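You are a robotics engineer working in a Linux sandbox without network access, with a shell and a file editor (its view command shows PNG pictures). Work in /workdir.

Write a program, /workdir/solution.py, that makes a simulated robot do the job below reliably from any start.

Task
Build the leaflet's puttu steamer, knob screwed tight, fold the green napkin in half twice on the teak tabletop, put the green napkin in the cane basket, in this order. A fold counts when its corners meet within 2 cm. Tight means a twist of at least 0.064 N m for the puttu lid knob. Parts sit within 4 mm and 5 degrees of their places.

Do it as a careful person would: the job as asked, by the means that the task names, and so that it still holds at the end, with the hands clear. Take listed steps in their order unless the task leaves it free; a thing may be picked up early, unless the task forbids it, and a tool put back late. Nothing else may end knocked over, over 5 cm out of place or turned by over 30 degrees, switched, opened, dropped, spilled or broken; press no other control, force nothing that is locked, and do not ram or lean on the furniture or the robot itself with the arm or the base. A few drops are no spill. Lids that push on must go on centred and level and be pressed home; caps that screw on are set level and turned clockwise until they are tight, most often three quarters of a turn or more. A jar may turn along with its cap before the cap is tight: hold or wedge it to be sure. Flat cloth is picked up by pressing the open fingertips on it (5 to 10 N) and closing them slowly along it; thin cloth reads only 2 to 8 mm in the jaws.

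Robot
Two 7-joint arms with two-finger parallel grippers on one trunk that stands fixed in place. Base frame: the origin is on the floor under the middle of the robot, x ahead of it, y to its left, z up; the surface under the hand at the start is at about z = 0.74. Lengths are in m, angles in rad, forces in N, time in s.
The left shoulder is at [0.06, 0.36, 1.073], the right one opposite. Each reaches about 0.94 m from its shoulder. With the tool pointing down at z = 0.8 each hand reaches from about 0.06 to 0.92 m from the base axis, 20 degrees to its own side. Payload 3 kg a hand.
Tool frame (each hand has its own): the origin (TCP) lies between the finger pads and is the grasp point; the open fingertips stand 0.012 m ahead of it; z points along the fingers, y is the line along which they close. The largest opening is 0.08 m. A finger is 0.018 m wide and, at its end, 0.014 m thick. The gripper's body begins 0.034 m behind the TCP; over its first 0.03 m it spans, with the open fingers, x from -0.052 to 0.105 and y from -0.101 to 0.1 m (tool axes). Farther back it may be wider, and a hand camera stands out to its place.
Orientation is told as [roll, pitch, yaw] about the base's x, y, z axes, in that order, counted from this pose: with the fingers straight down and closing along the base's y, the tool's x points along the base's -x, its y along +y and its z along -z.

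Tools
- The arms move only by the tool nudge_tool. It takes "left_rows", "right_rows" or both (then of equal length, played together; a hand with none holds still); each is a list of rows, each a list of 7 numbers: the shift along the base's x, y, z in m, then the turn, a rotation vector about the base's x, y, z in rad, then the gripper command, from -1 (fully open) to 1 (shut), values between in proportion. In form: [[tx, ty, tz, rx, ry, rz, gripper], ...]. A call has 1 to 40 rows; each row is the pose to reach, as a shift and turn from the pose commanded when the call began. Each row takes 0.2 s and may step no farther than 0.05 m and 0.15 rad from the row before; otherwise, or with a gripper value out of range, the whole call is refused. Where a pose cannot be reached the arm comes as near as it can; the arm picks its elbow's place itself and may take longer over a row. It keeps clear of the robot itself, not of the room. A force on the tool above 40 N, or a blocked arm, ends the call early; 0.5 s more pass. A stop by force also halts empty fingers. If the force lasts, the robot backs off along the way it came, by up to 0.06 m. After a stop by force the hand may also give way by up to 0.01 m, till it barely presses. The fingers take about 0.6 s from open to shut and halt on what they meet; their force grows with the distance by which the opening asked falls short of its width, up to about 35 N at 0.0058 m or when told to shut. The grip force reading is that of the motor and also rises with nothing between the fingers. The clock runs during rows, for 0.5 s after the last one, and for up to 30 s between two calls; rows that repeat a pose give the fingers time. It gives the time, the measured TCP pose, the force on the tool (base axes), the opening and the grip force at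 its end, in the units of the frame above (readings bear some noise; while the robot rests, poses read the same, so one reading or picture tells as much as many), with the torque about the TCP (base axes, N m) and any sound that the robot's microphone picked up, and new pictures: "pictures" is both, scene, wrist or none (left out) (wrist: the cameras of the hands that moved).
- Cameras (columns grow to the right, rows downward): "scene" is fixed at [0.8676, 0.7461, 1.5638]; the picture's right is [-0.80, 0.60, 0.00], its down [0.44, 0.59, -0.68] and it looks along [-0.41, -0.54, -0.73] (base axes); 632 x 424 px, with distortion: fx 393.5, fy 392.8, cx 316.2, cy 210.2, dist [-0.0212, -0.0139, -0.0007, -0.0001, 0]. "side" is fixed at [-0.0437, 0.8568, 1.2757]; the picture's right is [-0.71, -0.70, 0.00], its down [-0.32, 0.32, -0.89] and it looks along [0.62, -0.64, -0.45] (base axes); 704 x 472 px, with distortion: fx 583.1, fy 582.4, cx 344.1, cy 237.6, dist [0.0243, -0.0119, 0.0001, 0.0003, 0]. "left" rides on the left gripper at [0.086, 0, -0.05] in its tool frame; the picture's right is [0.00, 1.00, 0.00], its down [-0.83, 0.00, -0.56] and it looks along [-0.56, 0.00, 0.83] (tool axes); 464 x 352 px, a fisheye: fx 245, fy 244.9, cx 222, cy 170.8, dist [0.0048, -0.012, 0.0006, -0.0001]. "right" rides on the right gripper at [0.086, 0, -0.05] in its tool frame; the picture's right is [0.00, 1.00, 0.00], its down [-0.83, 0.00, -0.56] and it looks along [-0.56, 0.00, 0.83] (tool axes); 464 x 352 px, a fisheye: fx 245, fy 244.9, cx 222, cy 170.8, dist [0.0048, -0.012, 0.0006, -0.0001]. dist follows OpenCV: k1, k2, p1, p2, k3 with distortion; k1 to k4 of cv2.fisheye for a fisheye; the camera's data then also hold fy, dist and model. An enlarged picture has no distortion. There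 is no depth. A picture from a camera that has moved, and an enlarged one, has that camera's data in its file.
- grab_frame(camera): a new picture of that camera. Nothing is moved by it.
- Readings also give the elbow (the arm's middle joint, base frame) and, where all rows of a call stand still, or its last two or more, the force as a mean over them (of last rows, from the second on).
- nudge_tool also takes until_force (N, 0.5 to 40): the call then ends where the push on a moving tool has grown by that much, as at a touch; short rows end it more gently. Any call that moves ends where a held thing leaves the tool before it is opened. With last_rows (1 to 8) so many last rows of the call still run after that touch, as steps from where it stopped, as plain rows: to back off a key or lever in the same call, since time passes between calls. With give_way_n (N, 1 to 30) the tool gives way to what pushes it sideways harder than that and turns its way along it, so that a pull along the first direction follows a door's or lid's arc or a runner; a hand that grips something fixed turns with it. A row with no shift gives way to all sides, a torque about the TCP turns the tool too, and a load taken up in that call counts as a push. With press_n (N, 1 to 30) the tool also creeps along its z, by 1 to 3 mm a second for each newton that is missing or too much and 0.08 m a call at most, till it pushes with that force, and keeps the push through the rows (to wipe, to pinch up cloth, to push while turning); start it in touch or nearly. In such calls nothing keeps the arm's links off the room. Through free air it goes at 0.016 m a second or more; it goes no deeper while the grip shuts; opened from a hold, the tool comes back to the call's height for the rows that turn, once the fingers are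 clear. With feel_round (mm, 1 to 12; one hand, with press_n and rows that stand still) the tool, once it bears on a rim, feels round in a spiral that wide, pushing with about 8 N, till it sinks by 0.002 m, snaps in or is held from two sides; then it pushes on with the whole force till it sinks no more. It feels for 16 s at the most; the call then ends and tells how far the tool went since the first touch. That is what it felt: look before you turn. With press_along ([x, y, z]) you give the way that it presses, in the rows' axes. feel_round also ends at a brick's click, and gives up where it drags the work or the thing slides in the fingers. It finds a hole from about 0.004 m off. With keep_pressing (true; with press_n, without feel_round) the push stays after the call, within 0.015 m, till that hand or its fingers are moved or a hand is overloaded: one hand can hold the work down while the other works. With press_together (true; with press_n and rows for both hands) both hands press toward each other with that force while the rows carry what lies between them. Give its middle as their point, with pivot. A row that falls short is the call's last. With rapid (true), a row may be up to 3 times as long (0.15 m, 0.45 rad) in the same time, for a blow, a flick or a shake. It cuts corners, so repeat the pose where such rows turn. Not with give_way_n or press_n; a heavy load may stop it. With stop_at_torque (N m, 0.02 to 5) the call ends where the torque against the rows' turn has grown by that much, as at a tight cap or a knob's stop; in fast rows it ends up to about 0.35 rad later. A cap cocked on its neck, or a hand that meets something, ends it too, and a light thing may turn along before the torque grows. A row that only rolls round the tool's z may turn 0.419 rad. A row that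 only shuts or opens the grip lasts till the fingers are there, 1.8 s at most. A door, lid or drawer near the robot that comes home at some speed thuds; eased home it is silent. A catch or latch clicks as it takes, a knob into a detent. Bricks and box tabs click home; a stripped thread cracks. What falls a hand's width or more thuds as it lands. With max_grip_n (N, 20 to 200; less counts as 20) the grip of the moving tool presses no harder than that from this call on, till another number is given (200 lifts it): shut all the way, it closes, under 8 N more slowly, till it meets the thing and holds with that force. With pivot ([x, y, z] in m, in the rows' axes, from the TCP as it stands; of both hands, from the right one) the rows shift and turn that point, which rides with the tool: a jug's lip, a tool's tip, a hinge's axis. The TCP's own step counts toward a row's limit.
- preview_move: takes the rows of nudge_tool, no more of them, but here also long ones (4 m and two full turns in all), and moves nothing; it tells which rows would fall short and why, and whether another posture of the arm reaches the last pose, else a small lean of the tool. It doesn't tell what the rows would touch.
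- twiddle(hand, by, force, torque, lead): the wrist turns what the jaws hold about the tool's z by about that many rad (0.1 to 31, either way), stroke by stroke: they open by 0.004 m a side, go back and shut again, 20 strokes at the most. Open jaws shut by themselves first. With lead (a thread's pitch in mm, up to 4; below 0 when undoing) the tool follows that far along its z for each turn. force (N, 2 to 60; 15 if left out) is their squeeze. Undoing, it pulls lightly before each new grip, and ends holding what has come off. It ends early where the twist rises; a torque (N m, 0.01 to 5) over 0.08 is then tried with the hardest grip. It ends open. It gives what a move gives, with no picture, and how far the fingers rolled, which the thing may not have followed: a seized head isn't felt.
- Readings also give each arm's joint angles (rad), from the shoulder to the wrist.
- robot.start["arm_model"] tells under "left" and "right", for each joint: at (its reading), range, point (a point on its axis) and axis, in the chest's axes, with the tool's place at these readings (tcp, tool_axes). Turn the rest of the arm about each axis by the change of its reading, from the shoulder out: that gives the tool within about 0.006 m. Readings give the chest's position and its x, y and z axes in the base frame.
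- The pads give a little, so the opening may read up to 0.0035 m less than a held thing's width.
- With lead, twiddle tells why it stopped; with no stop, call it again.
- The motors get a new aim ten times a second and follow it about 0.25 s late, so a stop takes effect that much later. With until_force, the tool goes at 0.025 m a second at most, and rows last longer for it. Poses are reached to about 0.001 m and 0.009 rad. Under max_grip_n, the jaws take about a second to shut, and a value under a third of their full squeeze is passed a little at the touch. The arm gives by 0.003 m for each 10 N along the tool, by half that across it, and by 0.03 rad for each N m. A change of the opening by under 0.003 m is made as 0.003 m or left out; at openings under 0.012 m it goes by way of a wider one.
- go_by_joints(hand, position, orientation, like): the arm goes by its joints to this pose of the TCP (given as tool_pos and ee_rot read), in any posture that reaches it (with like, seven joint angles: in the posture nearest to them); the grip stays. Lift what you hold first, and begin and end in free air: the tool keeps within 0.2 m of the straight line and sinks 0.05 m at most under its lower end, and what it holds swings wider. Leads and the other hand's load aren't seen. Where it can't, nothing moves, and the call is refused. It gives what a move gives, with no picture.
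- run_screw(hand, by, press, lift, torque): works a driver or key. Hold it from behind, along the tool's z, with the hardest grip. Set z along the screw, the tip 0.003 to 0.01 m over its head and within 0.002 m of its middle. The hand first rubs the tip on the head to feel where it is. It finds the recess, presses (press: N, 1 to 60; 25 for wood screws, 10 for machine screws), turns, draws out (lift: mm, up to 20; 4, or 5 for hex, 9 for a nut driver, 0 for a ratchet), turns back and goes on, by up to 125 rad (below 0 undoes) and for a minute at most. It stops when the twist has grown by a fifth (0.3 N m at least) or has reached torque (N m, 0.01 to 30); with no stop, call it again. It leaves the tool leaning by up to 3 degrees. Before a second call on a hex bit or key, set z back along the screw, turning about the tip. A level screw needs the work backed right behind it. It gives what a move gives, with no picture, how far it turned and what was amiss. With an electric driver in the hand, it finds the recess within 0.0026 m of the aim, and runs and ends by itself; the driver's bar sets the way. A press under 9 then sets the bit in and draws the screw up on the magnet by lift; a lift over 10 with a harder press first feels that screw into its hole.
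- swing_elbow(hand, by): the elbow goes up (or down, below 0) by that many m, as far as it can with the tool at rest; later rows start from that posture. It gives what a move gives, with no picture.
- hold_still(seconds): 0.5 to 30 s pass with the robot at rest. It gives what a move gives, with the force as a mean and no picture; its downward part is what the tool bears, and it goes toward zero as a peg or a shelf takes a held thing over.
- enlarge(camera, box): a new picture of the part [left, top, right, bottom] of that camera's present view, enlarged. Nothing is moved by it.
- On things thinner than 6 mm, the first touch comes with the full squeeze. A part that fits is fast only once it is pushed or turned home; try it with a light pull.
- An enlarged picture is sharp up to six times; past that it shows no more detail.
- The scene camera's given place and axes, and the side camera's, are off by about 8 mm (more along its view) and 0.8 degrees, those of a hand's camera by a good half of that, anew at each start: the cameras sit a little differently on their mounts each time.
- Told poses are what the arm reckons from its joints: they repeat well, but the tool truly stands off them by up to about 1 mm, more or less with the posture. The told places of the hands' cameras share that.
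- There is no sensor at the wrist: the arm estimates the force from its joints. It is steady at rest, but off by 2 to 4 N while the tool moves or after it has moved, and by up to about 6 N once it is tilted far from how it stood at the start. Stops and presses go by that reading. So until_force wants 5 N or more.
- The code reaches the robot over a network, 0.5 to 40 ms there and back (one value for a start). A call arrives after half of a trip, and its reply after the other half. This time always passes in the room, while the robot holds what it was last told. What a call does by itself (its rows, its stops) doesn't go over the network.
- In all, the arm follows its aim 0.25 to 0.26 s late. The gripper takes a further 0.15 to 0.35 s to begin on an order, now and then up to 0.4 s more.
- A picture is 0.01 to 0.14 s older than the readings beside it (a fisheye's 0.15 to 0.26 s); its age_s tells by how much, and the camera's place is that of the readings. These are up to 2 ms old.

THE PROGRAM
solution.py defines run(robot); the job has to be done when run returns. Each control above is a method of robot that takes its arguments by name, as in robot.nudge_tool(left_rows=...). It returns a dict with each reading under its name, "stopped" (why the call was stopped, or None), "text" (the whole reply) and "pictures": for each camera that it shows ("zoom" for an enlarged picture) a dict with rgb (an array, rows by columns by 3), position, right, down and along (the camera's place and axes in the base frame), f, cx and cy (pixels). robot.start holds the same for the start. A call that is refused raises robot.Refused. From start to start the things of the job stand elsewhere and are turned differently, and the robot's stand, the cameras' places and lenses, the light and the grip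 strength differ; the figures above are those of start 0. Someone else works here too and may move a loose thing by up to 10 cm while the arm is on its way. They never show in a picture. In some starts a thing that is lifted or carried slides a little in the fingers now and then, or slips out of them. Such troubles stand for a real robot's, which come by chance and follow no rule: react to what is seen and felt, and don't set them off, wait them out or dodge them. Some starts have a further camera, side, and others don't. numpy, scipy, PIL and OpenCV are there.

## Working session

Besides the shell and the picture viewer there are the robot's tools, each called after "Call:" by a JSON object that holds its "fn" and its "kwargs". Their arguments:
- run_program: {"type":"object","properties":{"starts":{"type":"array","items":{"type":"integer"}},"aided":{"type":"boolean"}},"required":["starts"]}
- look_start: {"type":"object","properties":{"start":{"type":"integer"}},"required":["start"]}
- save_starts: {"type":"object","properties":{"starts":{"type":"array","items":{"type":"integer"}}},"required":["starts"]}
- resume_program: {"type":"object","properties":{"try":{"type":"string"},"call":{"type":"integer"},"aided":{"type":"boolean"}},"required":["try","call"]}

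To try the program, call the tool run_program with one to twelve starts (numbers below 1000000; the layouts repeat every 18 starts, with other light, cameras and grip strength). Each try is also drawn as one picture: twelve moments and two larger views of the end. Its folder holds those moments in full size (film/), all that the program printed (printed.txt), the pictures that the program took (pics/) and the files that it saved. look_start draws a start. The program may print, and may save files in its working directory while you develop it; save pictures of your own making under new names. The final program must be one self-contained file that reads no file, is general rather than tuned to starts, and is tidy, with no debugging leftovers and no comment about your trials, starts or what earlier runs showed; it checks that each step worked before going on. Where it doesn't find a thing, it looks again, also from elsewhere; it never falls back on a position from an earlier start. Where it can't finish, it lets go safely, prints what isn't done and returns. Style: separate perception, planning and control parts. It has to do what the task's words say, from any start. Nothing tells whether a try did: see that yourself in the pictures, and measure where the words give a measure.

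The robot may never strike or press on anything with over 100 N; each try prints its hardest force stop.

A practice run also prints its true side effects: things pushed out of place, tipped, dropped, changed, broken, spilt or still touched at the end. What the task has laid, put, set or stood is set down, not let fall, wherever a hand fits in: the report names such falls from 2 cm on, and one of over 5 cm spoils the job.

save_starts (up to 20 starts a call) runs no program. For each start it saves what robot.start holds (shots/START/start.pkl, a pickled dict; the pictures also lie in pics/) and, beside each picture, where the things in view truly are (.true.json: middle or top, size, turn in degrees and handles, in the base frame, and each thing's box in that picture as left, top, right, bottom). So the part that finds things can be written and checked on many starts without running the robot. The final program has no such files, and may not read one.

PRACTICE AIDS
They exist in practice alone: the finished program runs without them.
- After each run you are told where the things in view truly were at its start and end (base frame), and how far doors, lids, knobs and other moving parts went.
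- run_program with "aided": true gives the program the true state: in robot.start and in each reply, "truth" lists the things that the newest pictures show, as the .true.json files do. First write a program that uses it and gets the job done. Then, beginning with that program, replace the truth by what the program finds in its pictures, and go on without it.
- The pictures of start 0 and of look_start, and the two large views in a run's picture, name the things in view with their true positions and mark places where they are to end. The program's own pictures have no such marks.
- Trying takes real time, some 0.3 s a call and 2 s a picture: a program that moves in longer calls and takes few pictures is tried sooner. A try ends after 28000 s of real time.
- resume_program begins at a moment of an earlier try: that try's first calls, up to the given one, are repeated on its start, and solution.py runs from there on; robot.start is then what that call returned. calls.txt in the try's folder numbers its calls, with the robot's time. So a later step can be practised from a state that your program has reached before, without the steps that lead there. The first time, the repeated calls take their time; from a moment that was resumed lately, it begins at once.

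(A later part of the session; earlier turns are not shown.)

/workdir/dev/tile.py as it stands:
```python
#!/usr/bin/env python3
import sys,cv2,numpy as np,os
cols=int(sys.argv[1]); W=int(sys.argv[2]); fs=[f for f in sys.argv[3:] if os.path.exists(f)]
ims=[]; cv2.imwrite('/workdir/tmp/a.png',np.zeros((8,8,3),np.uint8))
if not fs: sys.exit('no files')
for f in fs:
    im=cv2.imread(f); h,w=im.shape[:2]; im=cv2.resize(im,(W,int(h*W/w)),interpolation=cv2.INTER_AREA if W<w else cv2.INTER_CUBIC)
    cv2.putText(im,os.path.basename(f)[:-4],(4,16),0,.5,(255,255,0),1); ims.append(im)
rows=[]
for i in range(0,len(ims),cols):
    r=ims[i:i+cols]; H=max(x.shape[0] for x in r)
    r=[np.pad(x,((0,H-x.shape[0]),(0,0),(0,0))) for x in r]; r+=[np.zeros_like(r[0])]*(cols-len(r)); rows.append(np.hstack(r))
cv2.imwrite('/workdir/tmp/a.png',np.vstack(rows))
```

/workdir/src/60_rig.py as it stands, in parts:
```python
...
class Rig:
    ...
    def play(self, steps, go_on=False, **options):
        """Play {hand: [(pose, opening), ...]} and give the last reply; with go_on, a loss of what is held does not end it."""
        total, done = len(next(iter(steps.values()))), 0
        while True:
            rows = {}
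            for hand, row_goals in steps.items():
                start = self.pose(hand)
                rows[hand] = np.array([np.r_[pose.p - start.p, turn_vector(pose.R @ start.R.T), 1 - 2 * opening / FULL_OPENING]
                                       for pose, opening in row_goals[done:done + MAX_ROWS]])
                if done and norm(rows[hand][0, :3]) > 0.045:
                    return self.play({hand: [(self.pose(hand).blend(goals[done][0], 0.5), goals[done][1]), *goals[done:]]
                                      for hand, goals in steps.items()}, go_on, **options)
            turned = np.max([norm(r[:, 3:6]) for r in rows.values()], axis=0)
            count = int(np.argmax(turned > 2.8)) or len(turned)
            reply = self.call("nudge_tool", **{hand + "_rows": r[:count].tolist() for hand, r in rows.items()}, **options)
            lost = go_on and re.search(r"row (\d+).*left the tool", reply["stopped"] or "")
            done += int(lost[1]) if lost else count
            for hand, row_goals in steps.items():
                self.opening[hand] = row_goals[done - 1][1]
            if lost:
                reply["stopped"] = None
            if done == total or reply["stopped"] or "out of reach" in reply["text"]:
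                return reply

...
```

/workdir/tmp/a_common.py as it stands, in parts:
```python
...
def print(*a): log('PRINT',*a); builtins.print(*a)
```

```bash
cd /workdir; for s in 167 169 173 175 176; do echo "== $s"; grep -v "^  #.*\(taken\|left the tool\)" runs/053_start$s/log.txt | grep -v "^Trace\|^  File\|^    [a-z_]*[.(]\|  pinch\|taut" | sed 's/share //; s/folds . . d \[[^]]*\] //; s/nudge_tool//; s/ t [0-9.]* real.*//; s/approached as far as the arm can: //; s/{.*}//' | cut -c1-135; done
```

```text
== 167
mount [-2.3159  0.8058  5.7374 -1.5919  6.1449 -3.0222] front 0.388
  #24 t=49.7  stopped in row 1 (left hand): the force on the tool changed by as much as was asked; the commanded pose now lies on the r
LOOK n01 0.18 rect [0.223 0.154]  #31
 PLAN thru span 0.122 pick 106 end [0.1349 0.3463] ang 150 sweep 44 run 0.43 
  #44 t=97.7  stopped in row 33 (right hand): the force on the tool changed by as much as was asked; the commanded pose now lies on the
LOOK n02 0.33 rect [0.384 0.219]  #62
 PLAN hem span 0.144 pick -75 end [0.3834 0.1841] ang -45 sweep 30 run 0.43 
  #78 t=150.5  stopped in row 3 (right hand): the force on the tool changed by as much as was asked; the commanded pose now lies on the
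  #84 t=162.0  left hand out of reach, row 2 (row 2: the arm is stretched; short by 0.005 m and 0.0 rad)
  #86 t=164.7  left hand out of reach, row 2 (row 2: the arm is stretched; short by 0.02 m and 0.0 rad)
LOOK n03 0.45 rect [0.338 0.279]  #92
 PLAN hem span 0.190 pick -150 end [0.1049 0.3063] ang 150 sweep -60 run 0.43 
LOOK n04 0.62 rect [0.341 0.307]  #122
 PLAN plough span 0.159 pick -5 end [0.3968 0.1192] ang -15 sweep -10 run 0.49 
  #139 t=259.3  stopped in row 3 (right hand): the force on the tool changed by as much as was asked; the commanded pose now lies on th
  #151 t=274.3  right hand out of reach, row 3 (row 3: the arm is stretched; short by 0.004 m and 0.0 rad)
LOOK n05 0.83 rect [0.35  0.348] sheet 0:s91/d175/z0 1:s20/d35/z16 2:s4/d8/z8 3:s16/d20/z4 #157
 PLAN hem span 0.248 pick 171 end [0.0839 0.2244] ang 172 sweep 1 run 0.43 
LOOK n06 0.92 rect [0.361 0.355] sheet 0:s3/d4/z7 1:s19/d45/z22 2:s3/d6/z8 3:s6/d6/z6 #191
 PLAN hem span 0.187 pick 174 end [0.1049 0.2863] ang 150 sweep -24 run 0.43 
  #208 t=391.6  stopped in row 4 (left hand): the force on the tool changed by as much as was asked; the commanded pose now lies on the
LOOK n07 0.74 rect [0.353 0.32 ]  #226
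 PLAN hem span 0.253 pick -116 end [0.0989 0.2244] ang 172 sweep -71 run 0.43 
  #243 t=450.3  stopped in row 4 (left hand): the force on the tool changed by as much as was asked; the commanded pose now lies on the
LOOK n08 0.93 rect [0.358 0.35 ] sheet 0:s3/d3/z5 1:s22/d42/z14 2:s13/d17/z2 3:s13/d34/z0 #261
 PLAN thru span 0.256 pick -16 end [0.2484 0.0607] ang -75 sweep -59 run 0.43 
  #277 t=510.6  stopped in row 4 (left hand): the force on the tool changed by as much as was asked; the commanded pose now lies on the
LOOK n09 0.89 rect [0.364 0.35 ] sheet 0:s10/d10/z2 1:s55/d63/z1 2:s6/d8/z6 3:s11/d8/z0 #295
end
== 169
mount [ 1.234  -1.1015  0.8123  1.2865  0.1764 -2.1415] front 0.34199999999999997
  #22 t=48.0  stopped in row 1 (left hand): the force on the tool changed by as much as was asked; the commanded pose now lies on the r
LOOK n01 0.20 rect [0.236 0.165]  #28
 PLAN hem span 0.140 pick 173 end [0.1499 0.2899] ang 150 sweep -23 run 0.43 
  #45 t=89.5  stopped in row 5 (right hand): the force on the tool changed by as much as was asked; the commanded pose now lies on the 
LOOK n02 0.52 rect [0.342 0.269]  #63
 PLAN hem span 0.129 pick -19 end [0.4197 0.122 ] ang -22 sweep -4 run 0.43 
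  #81 t=148.1  stopped in row 3 (right hand): the force on the tool changed by as much as was asked; the commanded pose now lies on the
LOOK n03 0.57 rect [0.356 0.251]  #99
 PLAN hem span 0.136 pick 164 end [0.1253 0.2502] ang 158 sweep -7 run 0.43 
  #116 t=212.0  stopped in row 4 (right hand): the force on the tool changed by as much as was asked; the commanded pose now lies on th
LOOK n04 0.61 rect [0.366 0.233]  #134
 PLAN hem span 0.143 pick -26 end [0.3575 0.2061] ang 0 sweep 26 run 0.43 
  #151 t=278.3  stopped in row 3 (right hand): the force on the tool changed by as much as was asked; the commanded pose now lies on th
  #159 t=289.6  right hand out of reach, row 3 (row 3: the arm is stretched; short by 0.004 m and 0.0 rad)
LOOK n05 0.62 rect [0.357 0.234]  #165
 PLAN hem span 0.126 pick -176 end [0.1553 0.3102] ang 158 sweep -26 run 0.43 
  #179 t=319.1  stopped in row 1 (left hand): the force on the tool passed its limit at 40 N (the readings are from after the stop); th
  #185 t=333.3  stopped in row 3 (right hand): the force on the tool changed by as much as was asked; the commanded pose now lies on th
LOOK n06 0.61 rect [0.355 0.235]  #203
 PLAN hem span 0.237 pick -109 end [0.1553 0.3102] ang 158 sweep -93 run 0.43 
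  #222 t=398.5  stopped in row 4 (right hand): the force on the tool changed by as much as was asked; the commanded pose now lies on th
LOOK n07 0.92 rect [0.366 0.354] sheet 0:s13/d13/z0 1:s18/d32/z0 2:s5/d5/z3 3:s9/d14/z7 #238
 PLAN hem span 0.254 pick 68 end [0.2419 0.1   ] ang -83 sweep -151 run 0.43 
LOOK n08 0.95 rect [0.365 0.356] sheet 0:s8/d13/z13 1:s16/d30/z12 2:s8/d26/z7 3:s5/d5/z-5 #267
 PLAN fold span 0.317 pick -81 end [0.2309 0.1633] ang -83 sweep -1 run 0.28 
LOOK n09 0.48 rect [0.359 0.181]  #303
PRINT the hands have no room for the second fold
LOOK n10 0.48 rect [0.359 0.181]  #306
end
== 173
mount [-1.236   0.2122 -0.1001  1.12    1.1417 -8.1421] front 0.338
  #23 t=48.4  stopped in row 1 (left hand): the force on the tool changed by as much as was asked; the commanded pose now lies on the r
LOOK n01 0.24 rect [0.251 0.171]  #29
 PLAN thru span 0.192 pick 141 end [0.0839 0.2444] ang 172 sweep 32 run 0.43 
LOOK n02 0.61 rect [0.382 0.291]  #64
 PLAN hem span 0.240 pick -43 end [0.2934 0.1008] ang -75 sweep -32 run 0.43 
  #81 t=150.2  stopped in row 4 (left hand): the force on the tool changed by as much as was asked; the commanded pose now lies on the 
LOOK n03 0.89 rect [0.363 0.36 ] sheet 0:s30/d54/z0 1:s26/d29/z0 2:s5/d35/z17 3:s40/d79/z0 #95
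 PLAN hem span 0.308 pick -85 end [0.3291 0.1078] ang -68 sweep 18 run 0.43 
  #112 t=210.2  stopped in row 6 (left hand): the force on the tool changed by as much as was asked; the commanded pose now lies on the
  #126 t=227.6  left hand out of reach, row 3 (row 3: the arm is stretched; short by 0.01 m and 0.0 rad)
LOOK n04 0.86 rect [0.362 0.341] sheet 0:s29/d52/z0 1:s14/d15/z0 2:s3/d2/z1 3:s63/d86/z12 #131
 PLAN hem span 0.234 pick -151 end [0.2112 0.3876] ang 120 sweep -89 run 0.43 
LOOK n05 0.84 rect [0.354 0.338] sheet 0:s20/d27/z0 1:s4/d3/z0 2:s13/d14/z0 3:s52/d98/z0 #165
 PLAN plough span 0.214 pick -52 end [0.3968 0.1792] ang -15 sweep 37 run 0.49 
LOOK n06 0.88 rect [0.359 0.349] sheet 0:s16/d21/z2 1:s35/d77/z0 2:s14/d13/z0 3:s30/d45/z0 #198
 PLAN hem span 0.215 pick 167 end [0.193  0.3954] ang 128 sweep -39 run 0.43 
  #208 t=374.4  stopped in row 5 (left hand): the force on the tool passed its limit at 40 N (the readings are from after the stop); th
LOOK n07 0.86 rect [0.36  0.341] sheet 0:s15/d19/z1 1:s5/d5/z0 2:s11/d13/z0 3:s53/d93/z0 #227
 PLAN plough span 0.214 pick -50 end [0.3968 0.1792] ang -15 sweep 35 run 0.49 
LOOK n08 0.88 rect [0.359 0.351] sheet 0:s18/d26/z2 1:s45/d86/z3 2:s6/d6/z1 3:s24/d42/z0 #260
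 PLAN hem span 0.212 pick 166 end [0.193  0.3954] ang 128 sweep -39 run 0.43 
  #275 t=488.4  stopped in row 5 (left hand): the force on the tool passed its limit at 40 N (the readings are from after the stop); th
LOOK n09 0.87 rect [0.369 0.342] sheet 0:s16/d24/z0 1:s15/d25/z0 2:s10/d11/z2 3:s32/d112/z3 #294
end
== 175
mount [-1.282  -0.9342  1.1167  0.8397  1.6395 -4.3775] front 0.29200000000000004
  #23 t=49.2  stopped in row 1 (left hand): the force on the tool changed by as much as was asked; the commanded pose now lies on the r
LOOK n01 0.19 rect [0.235 0.162]  #30
 PLAN thru span 0.169 pick 7 end [0.4418 0.0573] ang -15 sweep -22 run 0.43 
PRINT the napkin slipped out of the fingers
LOOK n02 0.36 rect [0.355 0.177]  #58
 PLAN hem span 0.139 pick -124 end [0.1482 0.124 ] ang 165 sweep -71 run 0.43 
  #75 t=156.0  stopped in row 3 (left hand): the force on the tool changed by as much as was asked; the commanded pose now lies on the 
LOOK n03 0.64 rect [0.354 0.292]  #93
 PLAN hem span 0.206 pick -15 end [0.3788 0.0756] ang -60 sweep -45 run 0.43 
  #110 t=221.0  stopped in row 6 (left hand): the force on the tool changed by as much as was asked; the commanded pose now lies on the
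LOOK n04 0.71 rect [0.368 0.297]  #128
 PLAN hem span 0.127 pick -55 end [0.4418 0.0573] ang -15 sweep 40 run 0.43 
  #144 t=278.8  stopped in row 3 (right hand): the force on the tool changed by as much as was asked; the commanded pose now lies on th
LOOK n05 0.73 rect [0.351 0.335]  #162
 PLAN hem span 0.242 pick 163 end [0.1332 0.124 ] ang 165 sweep 2 run 0.43 
  #179 t=339.6  stopped in row 3 (left hand): the force on the tool changed by as much as was asked; the commanded pose now lies on the
LOOK n06 0.85 rect [0.341 0.34 ] sheet 0:s21/d41/z28 1:s43/d84/z4 2:s5/d5/z0 3:s31/d56/z0 #195
 PLAN hem span 0.250 pick -15 end [0.4418 0.0573] ang -15 sweep -0 run 0.43 
LOOK n07 0.92 rect [0.361 0.356] sheet 0:s8/d11/z12 1:s43/d83/z0 2:s9/d11/z0 3:s29/d56/z0 #223
 PLAN hem span 0.254 pick 165 end [0.1482 0.124 ] ang 165 sweep -0 run 0.43 
  #238 t=433.8  stopped in row 3 (left hand): the force on the tool passed its limit at 40 N (the readings are from after the stop); th
LOOK n08 0.91 rect [0.357 0.354] sheet 0:s10/d14/z13 1:s39/d73/z0 2:s6/d4/z0 3:s25/d26/z0 #258
 PLAN plough span 0.215 pick -10 end [0.4011 0.0588] ang -8 sweep 2 run 0.46 
LOOK n09 0.94 rect [0.357 0.354] sheet 0:s5/d7/z11 1:s23/d31/z0 2:s24/d41/z0 3:s6/d8/z3 #293
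end
== 176
mount [ -2.2533  -0.5634   9.4539  -2.3135  -1.4866 -12.6067] front 0.33999999999999997
  #22 t=47.9  stopped in row 1 (left hand): the force on the tool changed by as much as was asked; the commanded pose now lies on the r
LOOK n01 0.18 rect [0.221 0.154]  #29
 PLAN plough span 0.179 pick -44 end [0.3861 0.1922] ang -8 sweep 37 run 0.44 
  #42 t=90.1  stopped in row 12 (right hand): the force on the tool changed by as much as was asked; the commanded pose now lies on the
LOOK n02 0.53 rect [0.324 0.274]  #56
 PLAN hem span 0.236 pick -112 end [0.0989 0.216 ] ang 172 sweep -75 run 0.43 
  #71 t=145.9  stopped in row 4 (left hand): the force on the tool changed by as much as was asked; the commanded pose now lies on the 
LOOK n03 0.82 rect [0.348 0.328] sheet 0:s66/d110/z0 1:s5/d2/z3 2:s7/d10/z4 3:s36/d55/z0 #88
 PLAN plough span 0.252 pick -18 end [0.3861 0.1922] ang -8 sweep 10 run 0.44 
LOOK n04 0.86 rect [0.35  0.332] sheet 0:s30/d52/z2 1:s7/d6/z5 2:s5/d1/z0 3:s21/d32/z2 #121
 PLAN hem span 0.233 pick 171 end [0.0839 0.216 ] ang 172 sweep 2 run 0.43 
LOOK n05 0.88 rect [0.354 0.338] sheet 0:s25/d38/z11 1:s5/d3/z1 2:s7/d7/z0 3:s24/d37/z0 #155
 PLAN plough span 0.248 pick -10 end [0.3861 0.1922] ang -8 sweep 2 run 0.44 
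LOOK n06 0.85 rect [0.346 0.334] sheet 0:s35/d33/z12 1:s11/d10/z0 2:s4/d1/z0 3:s22/d33/z0 #186
 PLAN hem span 0.254 pick 175 end [0.0689 0.236 ] ang 172 sweep -3 run 0.43 
LOOK n07 0.88 rect [0.358 0.351] sheet 0:s35/d53/z10 1:s6/d3/z1 2:s2/d7/z6 3:s25/d39/z0 #219
 PLAN plough span 0.251 pick -10 end [0.3861 0.1922] ang -8 sweep 2 run 0.44 
LOOK n08 0.85 rect [0.346 0.332] sheet 0:s36/d54/z5 1:s12/d10/z0 2:s4/d2/z0 3:s24/d36/z0 #250
 PLAN hem span 0.253 pick 176 end [0.0689 0.236 ] ang 172 sweep -4 run 0.43 
  #261 t=463.2  stopped in row 3 (left hand): the force on the tool passed its limit at 40 N (the readings are from after the stop); th
LOOK n09 0.85 rect [0.348 0.341] sheet 0:s36/d57/z5 1:s19/d31/z0 2:s0/d9/z4 3:s22/d34/z3 #281
end
```

```bash
cd /workdir; python3 dev/tile.py 4 480 runs/053_start162/n06_s.png runs/053_start162/n06_h.png runs/053_start162/n07_s.png runs/053_start166/n06_h.png runs/053_start177/n06_s.png runs/053_start177/n06_h.png runs/053_start179/n09_s.png runs/053_start179/n09_h.png
```

```text
(no output)
```

View /workdir/tmp/a.png

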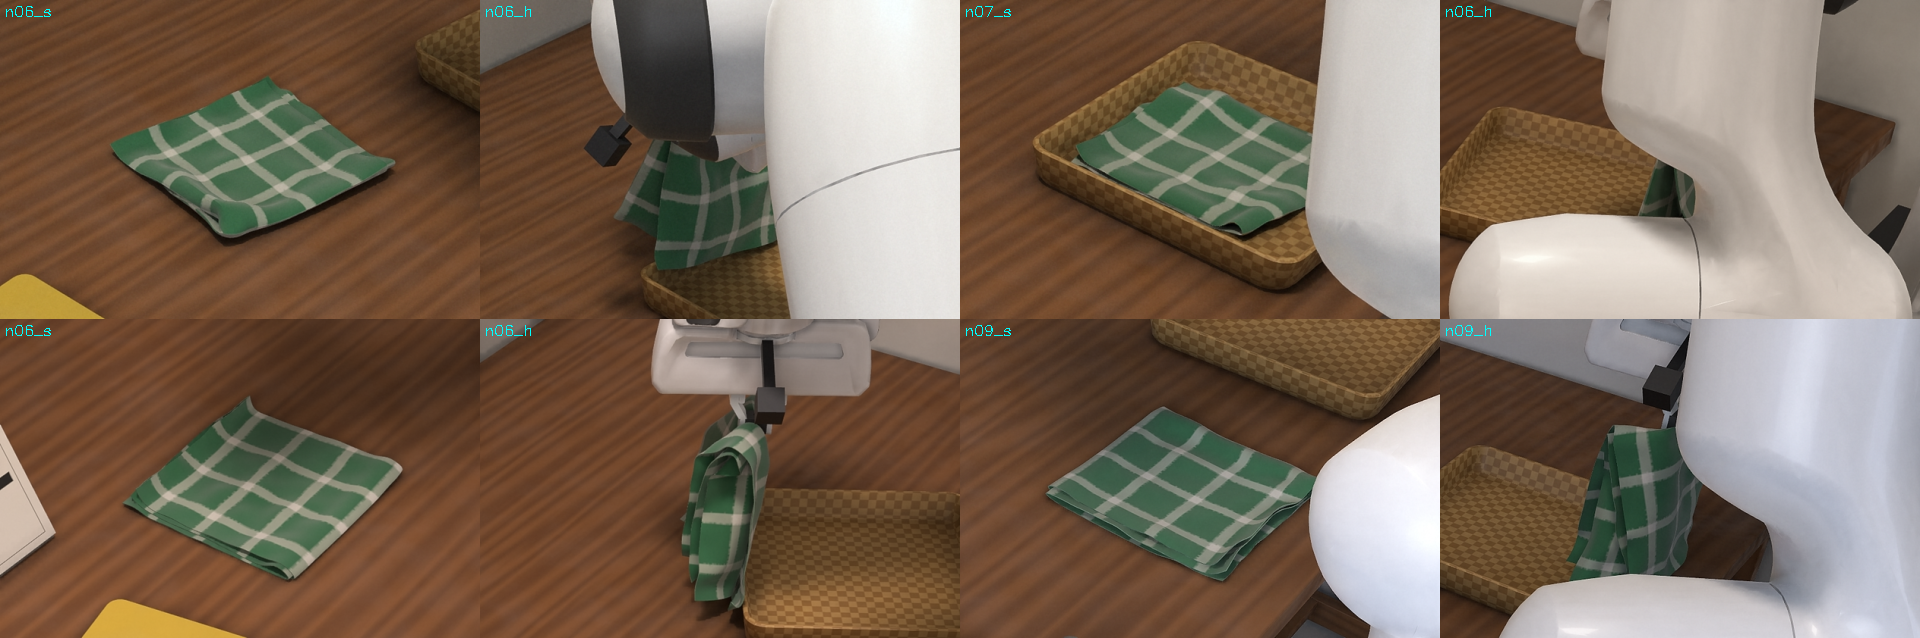

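```bash
cd /workdir; f(){ awk -v a=$2 -v b=$3 '{n=substr($1,2)+0} n>=a&&n<=b' runs/053_start$1/trace.txt | grep nudge | python3 -c "
import sys,re
for l in sys.stdin:
    w=l.split(); out=[w[0],w[4].split('<')[0][:9]]
    for m in re.finditer(r'([lr]) p \[(.*?)\] r \[(.*?)\] w (\S+) gf \S+ F \[(.*?)\] T \[(.*?)\]',l):
        p,r,F,T=(eval('['+m[i]+']') for i in (2,3,5,6)); out.append('%s %.3f %.3f z%.1f r%.3f,%.3f w%.1f F%.0f,%.0f,%.1f T%.2f,%.2f'%(m[1],p[0],p[1],1000*(p[2]-.74),r[0],r[1],1000*float(m[4]),*F,*T[:2]))
    print(*out,'STOP' if 'stopped' in l else '')
"; }; f 162 140 149; f 162 181 189; f 179 209 220; f 166 128 136; f 166 139 149
```

```text
#140 bear_down l 0.733 0.056 z13.5 r-0.005,-0.005 w45.2 F-1,-1,1.7 T0.02,0.03 r 0.698 -0.084 z14.3 r0.000,0.000 w44.9 F1,1,-0.5 T0.16,0.14 
#141 bear_down l 0.733 0.056 z13.5 r-0.007,-0.005 w45.2 F-1,0,3.5 T-0.03,0.08 r 0.698 -0.084 z14.1 r-0.005,-0.002 w45.2 F-0,0,2.6 T0.13,0.28 
#142 bear_down l 0.733 0.056 z13.4 r-0.007,-0.005 w45.2 F-1,0,4.9 T0.01,0.18 r 0.698 -0.084 z14.1 r-0.003,-0.002 w44.9 F-0,0,2.8 T0.05,0.23 
#143 bear_down l 0.733 0.055 z13.1 r-0.018,-0.002 w45.2 F-1,1,7.0 T-0.15,0.16 r 0.698 -0.084 z14.0 r-0.003,-0.002 w45.2 F-0,-1,4.8 T0.04,0.32 
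#144 bear_down l 0.733 0.055 z13.1 r-0.018,-0.002 w45.2 F-1,1,7.2 T-0.15,0.17 r 0.698 -0.084 z13.9 r0.001,-0.002 w44.9 F1,1,4.0 T0.02,0.25 
#145 bear_down l 0.733 0.055 z13.1 r-0.018,-0.002 w45.2 F-2,1,7.3 T-0.14,0.17 r 0.698 -0.084 z13.9 r0.001,-0.002 w44.9 F1,1,4.2 T0.01,0.26 
#146 bear_down l 0.733 0.055 z13.0 r-0.021,-0.003 w45.2 F-0,1,8.6 T-0.18,0.33 r 0.699 -0.084 z13.6 r0.011,0.004 w45.2 F0,-1,6.4 T-0.09,0.32 
#147 bear_down l 0.733 0.055 z13.2 r-0.030,-0.004 w44.7 F-1,0,8.5 T-0.19,-0.08 r 0.699 -0.084 z13.6 r0.011,0.002 w45.2 F0,-2,5.7 T0.09,0.37 
#148 bear_down l 0.733 0.055 z13.0 r-0.024,-0.003 w44.7 F-1,-0,8.2 T0.00,0.08 r 0.699 -0.085 z13.4 r0.021,-0.004 w45.2 F2,0,3.7 T0.17,0.46 
#149 work_jaws l 0.713 0.060 z13.0 r-0.061,-0.005 w5.5 F3,1,8.5 T-0.21,0.19 r 0.678 -0.079 z13.5 r0.054,-0.004 w2.0 F4,0,3.3 T0.23,0.31 
#181 bear_down l 0.421 0.136 z14.3 r0.009,0.003 w44.7 F-0,0,-0.5 T-0.12,-0.06 r 0.382 -0.007 z14.3 r-0.011,-0.002 w44.9 F1,1,0.1 T-0.06,0.15 
#182 bear_down l 0.421 0.136 z13.7 r0.009,0.002 w44.7 F-0,0,1.5 T-0.10,-0.01 r 0.382 -0.007 z13.9 r-0.011,-0.002 w44.9 F0,1,1.3 T-0.06,0.02 
#183 bear_down l 0.421 0.136 z13.5 r0.013,0.002 w44.7 F-1,1,5.3 T-0.11,-0.09 r 0.382 -0.007 z13.7 r-0.012,-0.002 w44.9 F0,1,2.9 T-0.10,0.01 
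#184 bear_down l 0.421 0.136 z13.4 r0.016,0.002 w44.7 F-1,1,4.4 T-0.16,-0.11 r 0.382 -0.007 z13.2 r-0.028,-0.002 w44.7 F-0,1,4.0 T0.05,0.05 
#185 bear_down l 0.421 0.136 z13.2 r0.023,0.000 w44.7 F-0,-1,7.1 T-0.06,0.02 r 0.382 -0.006 z13.2 r-0.028,-0.002 w44.9 F-1,0,5.1 T0.02,0.04 
#186 bear_down l 0.421 0.136 z13.3 r0.023,0.000 w44.7 F0,-1,6.8 T-0.04,0.07 r 0.382 -0.006 z13.2 r-0.030,-0.003 w44.9 F-1,-1,8.2 T-0.01,0.16 
#187 bear_down l 0.421 0.136 z13.2 r0.023,0.000 w44.7 F-2,2,10.3 T-0.04,0.06 r 0.382 -0.006 z13.2 r-0.030,-0.003 w44.9 F-1,-1,7.8 T-0.02,0.17 
#188 work_jaws l 0.427 0.134 z13.4 r0.033,0.000 w21.2 F-0,0,5.9 T-0.17,-0.08 r 0.388 -0.007 z13.7 r-0.040,-0.003 w21.5 F1,2,-0.8 T-0.10,0.22 STOP
#189 jaws l 0.427 0.133 z13.4 r0.037,0.002 w3.2 F1,-1,4.4 T-0.15,0.02 r 0.388 -0.007 z13.9 r-0.042,-0.005 w3.8 F1,2,1.0 T-0.16,0.17 
#209 bear_down l 0.302 0.144 z14.8 r0.000,-0.103 w44.5 F-1,0,5.7 T-0.03,-0.35 r 0.341 0.020 z14.3 r-0.001,-0.098 w44.9 F-2,1,-0.2 T-0.10,-0.32 
#210 bear_down l 0.302 0.144 z14.9 r0.005,-0.103 w44.5 F-1,-0,4.7 T-0.18,-0.16 r 0.342 0.020 z13.8 r-0.003,-0.098 w44.9 F-2,1,4.9 T-0.19,-0.37 
#211 bear_down l 0.302 0.145 z14.4 r0.010,-0.103 w43.9 F-6,3,36.9 T0.47,-0.62 r 0.341 0.019 z13.7 r-0.016,-0.100 w44.9 F-1,1,2.8 T-0.15,-0.33 
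#212 bear_down l 0.302 0.144 z14.9 r0.024,-0.101 w44.6 F1,0,2.3 T0.06,-0.06 r 0.342 0.020 z13.8 r-0.017,-0.100 w44.9 F-1,-0,6.5 T-0.02,-0.35 
#213 bear_down l 0.302 0.144 z14.6 r0.019,-0.103 w44.6 F-0,-0,3.7 T0.02,-0.30 r 0.342 0.020 z13.8 r-0.017,-0.100 w44.7 F2,1,5.5 T0.00,-0.22 
#214 bear_down l 0.302 0.145 z15.3 r0.023,-0.103 w44.6 F2,-1,3.7 T0.00,-0.03 r 0.342 0.019 z13.9 r-0.018,-0.098 w44.9 F1,0,2.9 T-0.05,-0.06 STOP
#215 bear_down l 0.302 0.145 z14.0 r0.023,-0.099 w44.6 F-1,2,4.4 T-0.26,-0.13 r 0.342 0.020 z13.9 r-0.017,-0.099 w44.9 F0,1,0.6 T-0.11,-0.07 STOP
#216 bear_down l 0.302 0.145 z14.1 r0.018,-0.103 w44.6 F-1,1,5.0 T-0.24,-0.16 r 0.342 0.020 z13.9 r-0.010,-0.096 w44.9 F-0,1,3.3 T-0.05,-0.20 
#217 work_jaws l 0.315 0.149 z14.7 r0.040,-0.101 w6.4 F0,-1,3.6 T0.11,-0.09 r 0.354 0.024 z14.3 r-0.032,-0.100 w4.2 F-1,-0,1.0 T0.15,-0.21 STOP
#218 jaws l 0.315 0.149 z14.8 r0.038,-0.103 w7.5 F0,-1,2.6 T0.10,-0.07 r 0.354 0.024 z14.3 r-0.032,-0.098 w4.2 F-1,-0,1.4 T-0.01,-0.21 
#219 jaws l 0.315 0.149 z14.7 r0.038,-0.103 w7.5 F0,-1,2.8 T0.09,-0.10 r 0.354 0.024 z14.3 r-0.031,-0.099 w4.2 F-1,-0,1.3 T0.00,-0.20 
#220 jaws l 0.315 0.149 z14.7 r0.038,-0.103 w7.5 F0,-1,2.7 T0.10,-0.07 r 0.354 0.024 z14.3 r-0.032,-0.097 w4.2 F-1,-0,1.3 T-0.01,-0.21 
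#129 follow l 0.514 0.248 z73.1 r0.000,0.000 w49.9 F-2,0,-0.3 T0.00,-0.10 r 0.496 -0.064 z73.1 r0.002,0.003 w49.9 F0,1,0.2 T-0.15,-0.09 
#130 follow l 0.515 0.248 z16.4 r0.000,-0.004 w49.9 F-2,-0,0.4 T0.12,-0.23 r 0.496 -0.064 z16.0 r-0.003,-0.005 w49.9 F0,1,0.7 T-0.16,-0.06 
#131 bear_down l 0.516 0.249 z14.3 r0.000,-0.004 w49.9 F-2,0,-0.1 T-0.05,-0.22 r 0.496 -0.064 z14.4 r-0.003,-0.005 w49.9 F0,1,1.1 T-0.11,0.01 
#132 bear_down l 0.516 0.249 z13.8 r0.000,-0.004 w49.9 F-2,0,4.5 T-0.02,-0.13 r 0.496 -0.064 z13.3 r-0.002,-0.005 w49.9 F1,-0,4.7 T-0.06,0.01 
#133 bear_down l 0.516 0.248 z13.8 r-0.002,0.003 w49.9 F-2,1,6.3 T-0.03,-0.28 r 0.496 -0.064 z13.3 r0.000,-0.003 w49.9 F0,-1,7.0 T-0.08,0.08 
#134 bear_down l 0.516 0.248 z13.7 r-0.002,0.003 w49.9 F-3,2,7.4 T-0.01,-0.30 r 0.497 -0.064 z13.4 r0.005,-0.005 w49.9 F-0,1,6.0 T-0.23,-0.25 
#135 bear_down l 0.516 0.249 z13.7 r-0.001,0.004 w49.9 F-4,0,7.2 T-0.02,-0.21 r 0.497 -0.064 z13.2 r0.002,-0.007 w49.9 F0,1,8.2 T-0.19,-0.09 
#136 work_jaws l 0.517 0.248 z13.8 r0.007,0.002 w2.0 F-1,-1,5.9 T0.14,-0.12 r 0.497 -0.063 z13.2 r0.000,-0.003 w2.0 F-1,-0,7.6 T-0.19,-0.12 
#139 bear_down l 0.374 0.174 z16.1 r0.000,0.002 w2.0 F-1,0,1.1 T0.00,-0.16 r 0.675 0.092 z15.1 r0.002,0.000 w2.0 F1,1,2.1 T-0.10,-0.08 
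#140 bear_down l 0.374 0.174 z14.5 r0.000,0.002 w2.0 F-1,0,3.0 T0.01,-0.13 r 0.676 0.093 z14.0 r0.000,0.000 w2.0 F0,1,2.8 T-0.18,-0.17 
#141 bear_down l 0.374 0.174 z14.4 r0.000,0.002 w2.0 F-1,1,3.6 T-0.01,-0.14 r 0.676 0.093 z13.9 r0.002,0.000 w2.0 F0,1,3.4 T-0.22,-0.21 
#142 bear_down l 0.374 0.174 z14.4 r0.000,0.002 w2.0 F-1,1,3.8 T-0.01,-0.15 r 0.676 0.093 z13.7 r0.009,-0.003 w2.0 F0,0,3.8 T-0.18,-0.19 
#143 bear_down l 0.374 0.174 z14.4 r0.000,0.002 w2.0 F-1,1,4.0 T-0.09,-0.01 r 0.676 0.093 z13.6 r0.014,0.002 w2.0 F-0,1,4.3 T-0.16,0.01 
#144 bear_down l 0.374 0.174 z14.2 r-0.004,0.000 w2.0 F-2,1,7.3 T-0.10,-0.07 r 0.676 0.093 z13.7 r0.014,0.002 w2.0 F0,1,4.0 T-0.16,-0.03 
#145 bear_down l 0.374 0.173 z14.1 r-0.012,0.004 w2.0 F-2,2,8.0 T-0.12,-0.20 r 0.676 0.093 z13.6 r0.023,-0.002 w2.0 F-1,1,3.1 T-0.13,-0.23 
#146 bear_down l 0.374 0.173 z14.3 r-0.010,0.002 w2.0 F-2,0,4.0 T-0.04,-0.08 r 0.676 0.093 z13.5 r0.023,-0.002 w2.0 F-2,0,5.1 T-0.15,-0.24 
#147 bear_down l 0.374 0.173 z14.2 r-0.019,0.007 w2.0 F-1,0,4.7 T-0.09,-0.13 r 0.676 0.093 z13.5 r0.023,-0.002 w2.0 F-2,0,5.8 T-0.19,-0.22 
#148 bear_down l 0.374 0.173 z14.2 r-0.024,0.000 w2.0 F-1,1,4.8 T-0.16,-0.01 r 0.675 0.092 z13.6 r0.023,-0.002 w2.0 F0,1,3.8 T-0.17,-0.16 
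#149 work_jaws l 0.379 0.195 z13.7 r-0.023,0.000 w44.1 F-2,-2,5.1 T-0.15,-0.31 r 0.681 0.114 z13.0 r0.026,-0.002 w43.7 F-1,-1,3.0 T-0.20,-0.29 
```

```bash
cd /workdir && ls && wc -l src/*.py
```

```text
__pycache__
dev
pics
runs
shots
solution.py
src
start0
tmp
   127 src/00_geometry.py
   122 src/10_camera.py
   146 src/20_shapes.py
    90 src/22_fit.py
   277 src/24_room.py
   182 src/30_napkin.py
    57 src/40_kinematics.py
   184 src/42_clearance.py
   192 src/44_grasps.py
   467 src/46_lays.py
   124 src/60_rig.py
   145 src/62_pilot.py
   281 src/64_steamer.py
   223 src/66_cloth.py
  2617 total
```

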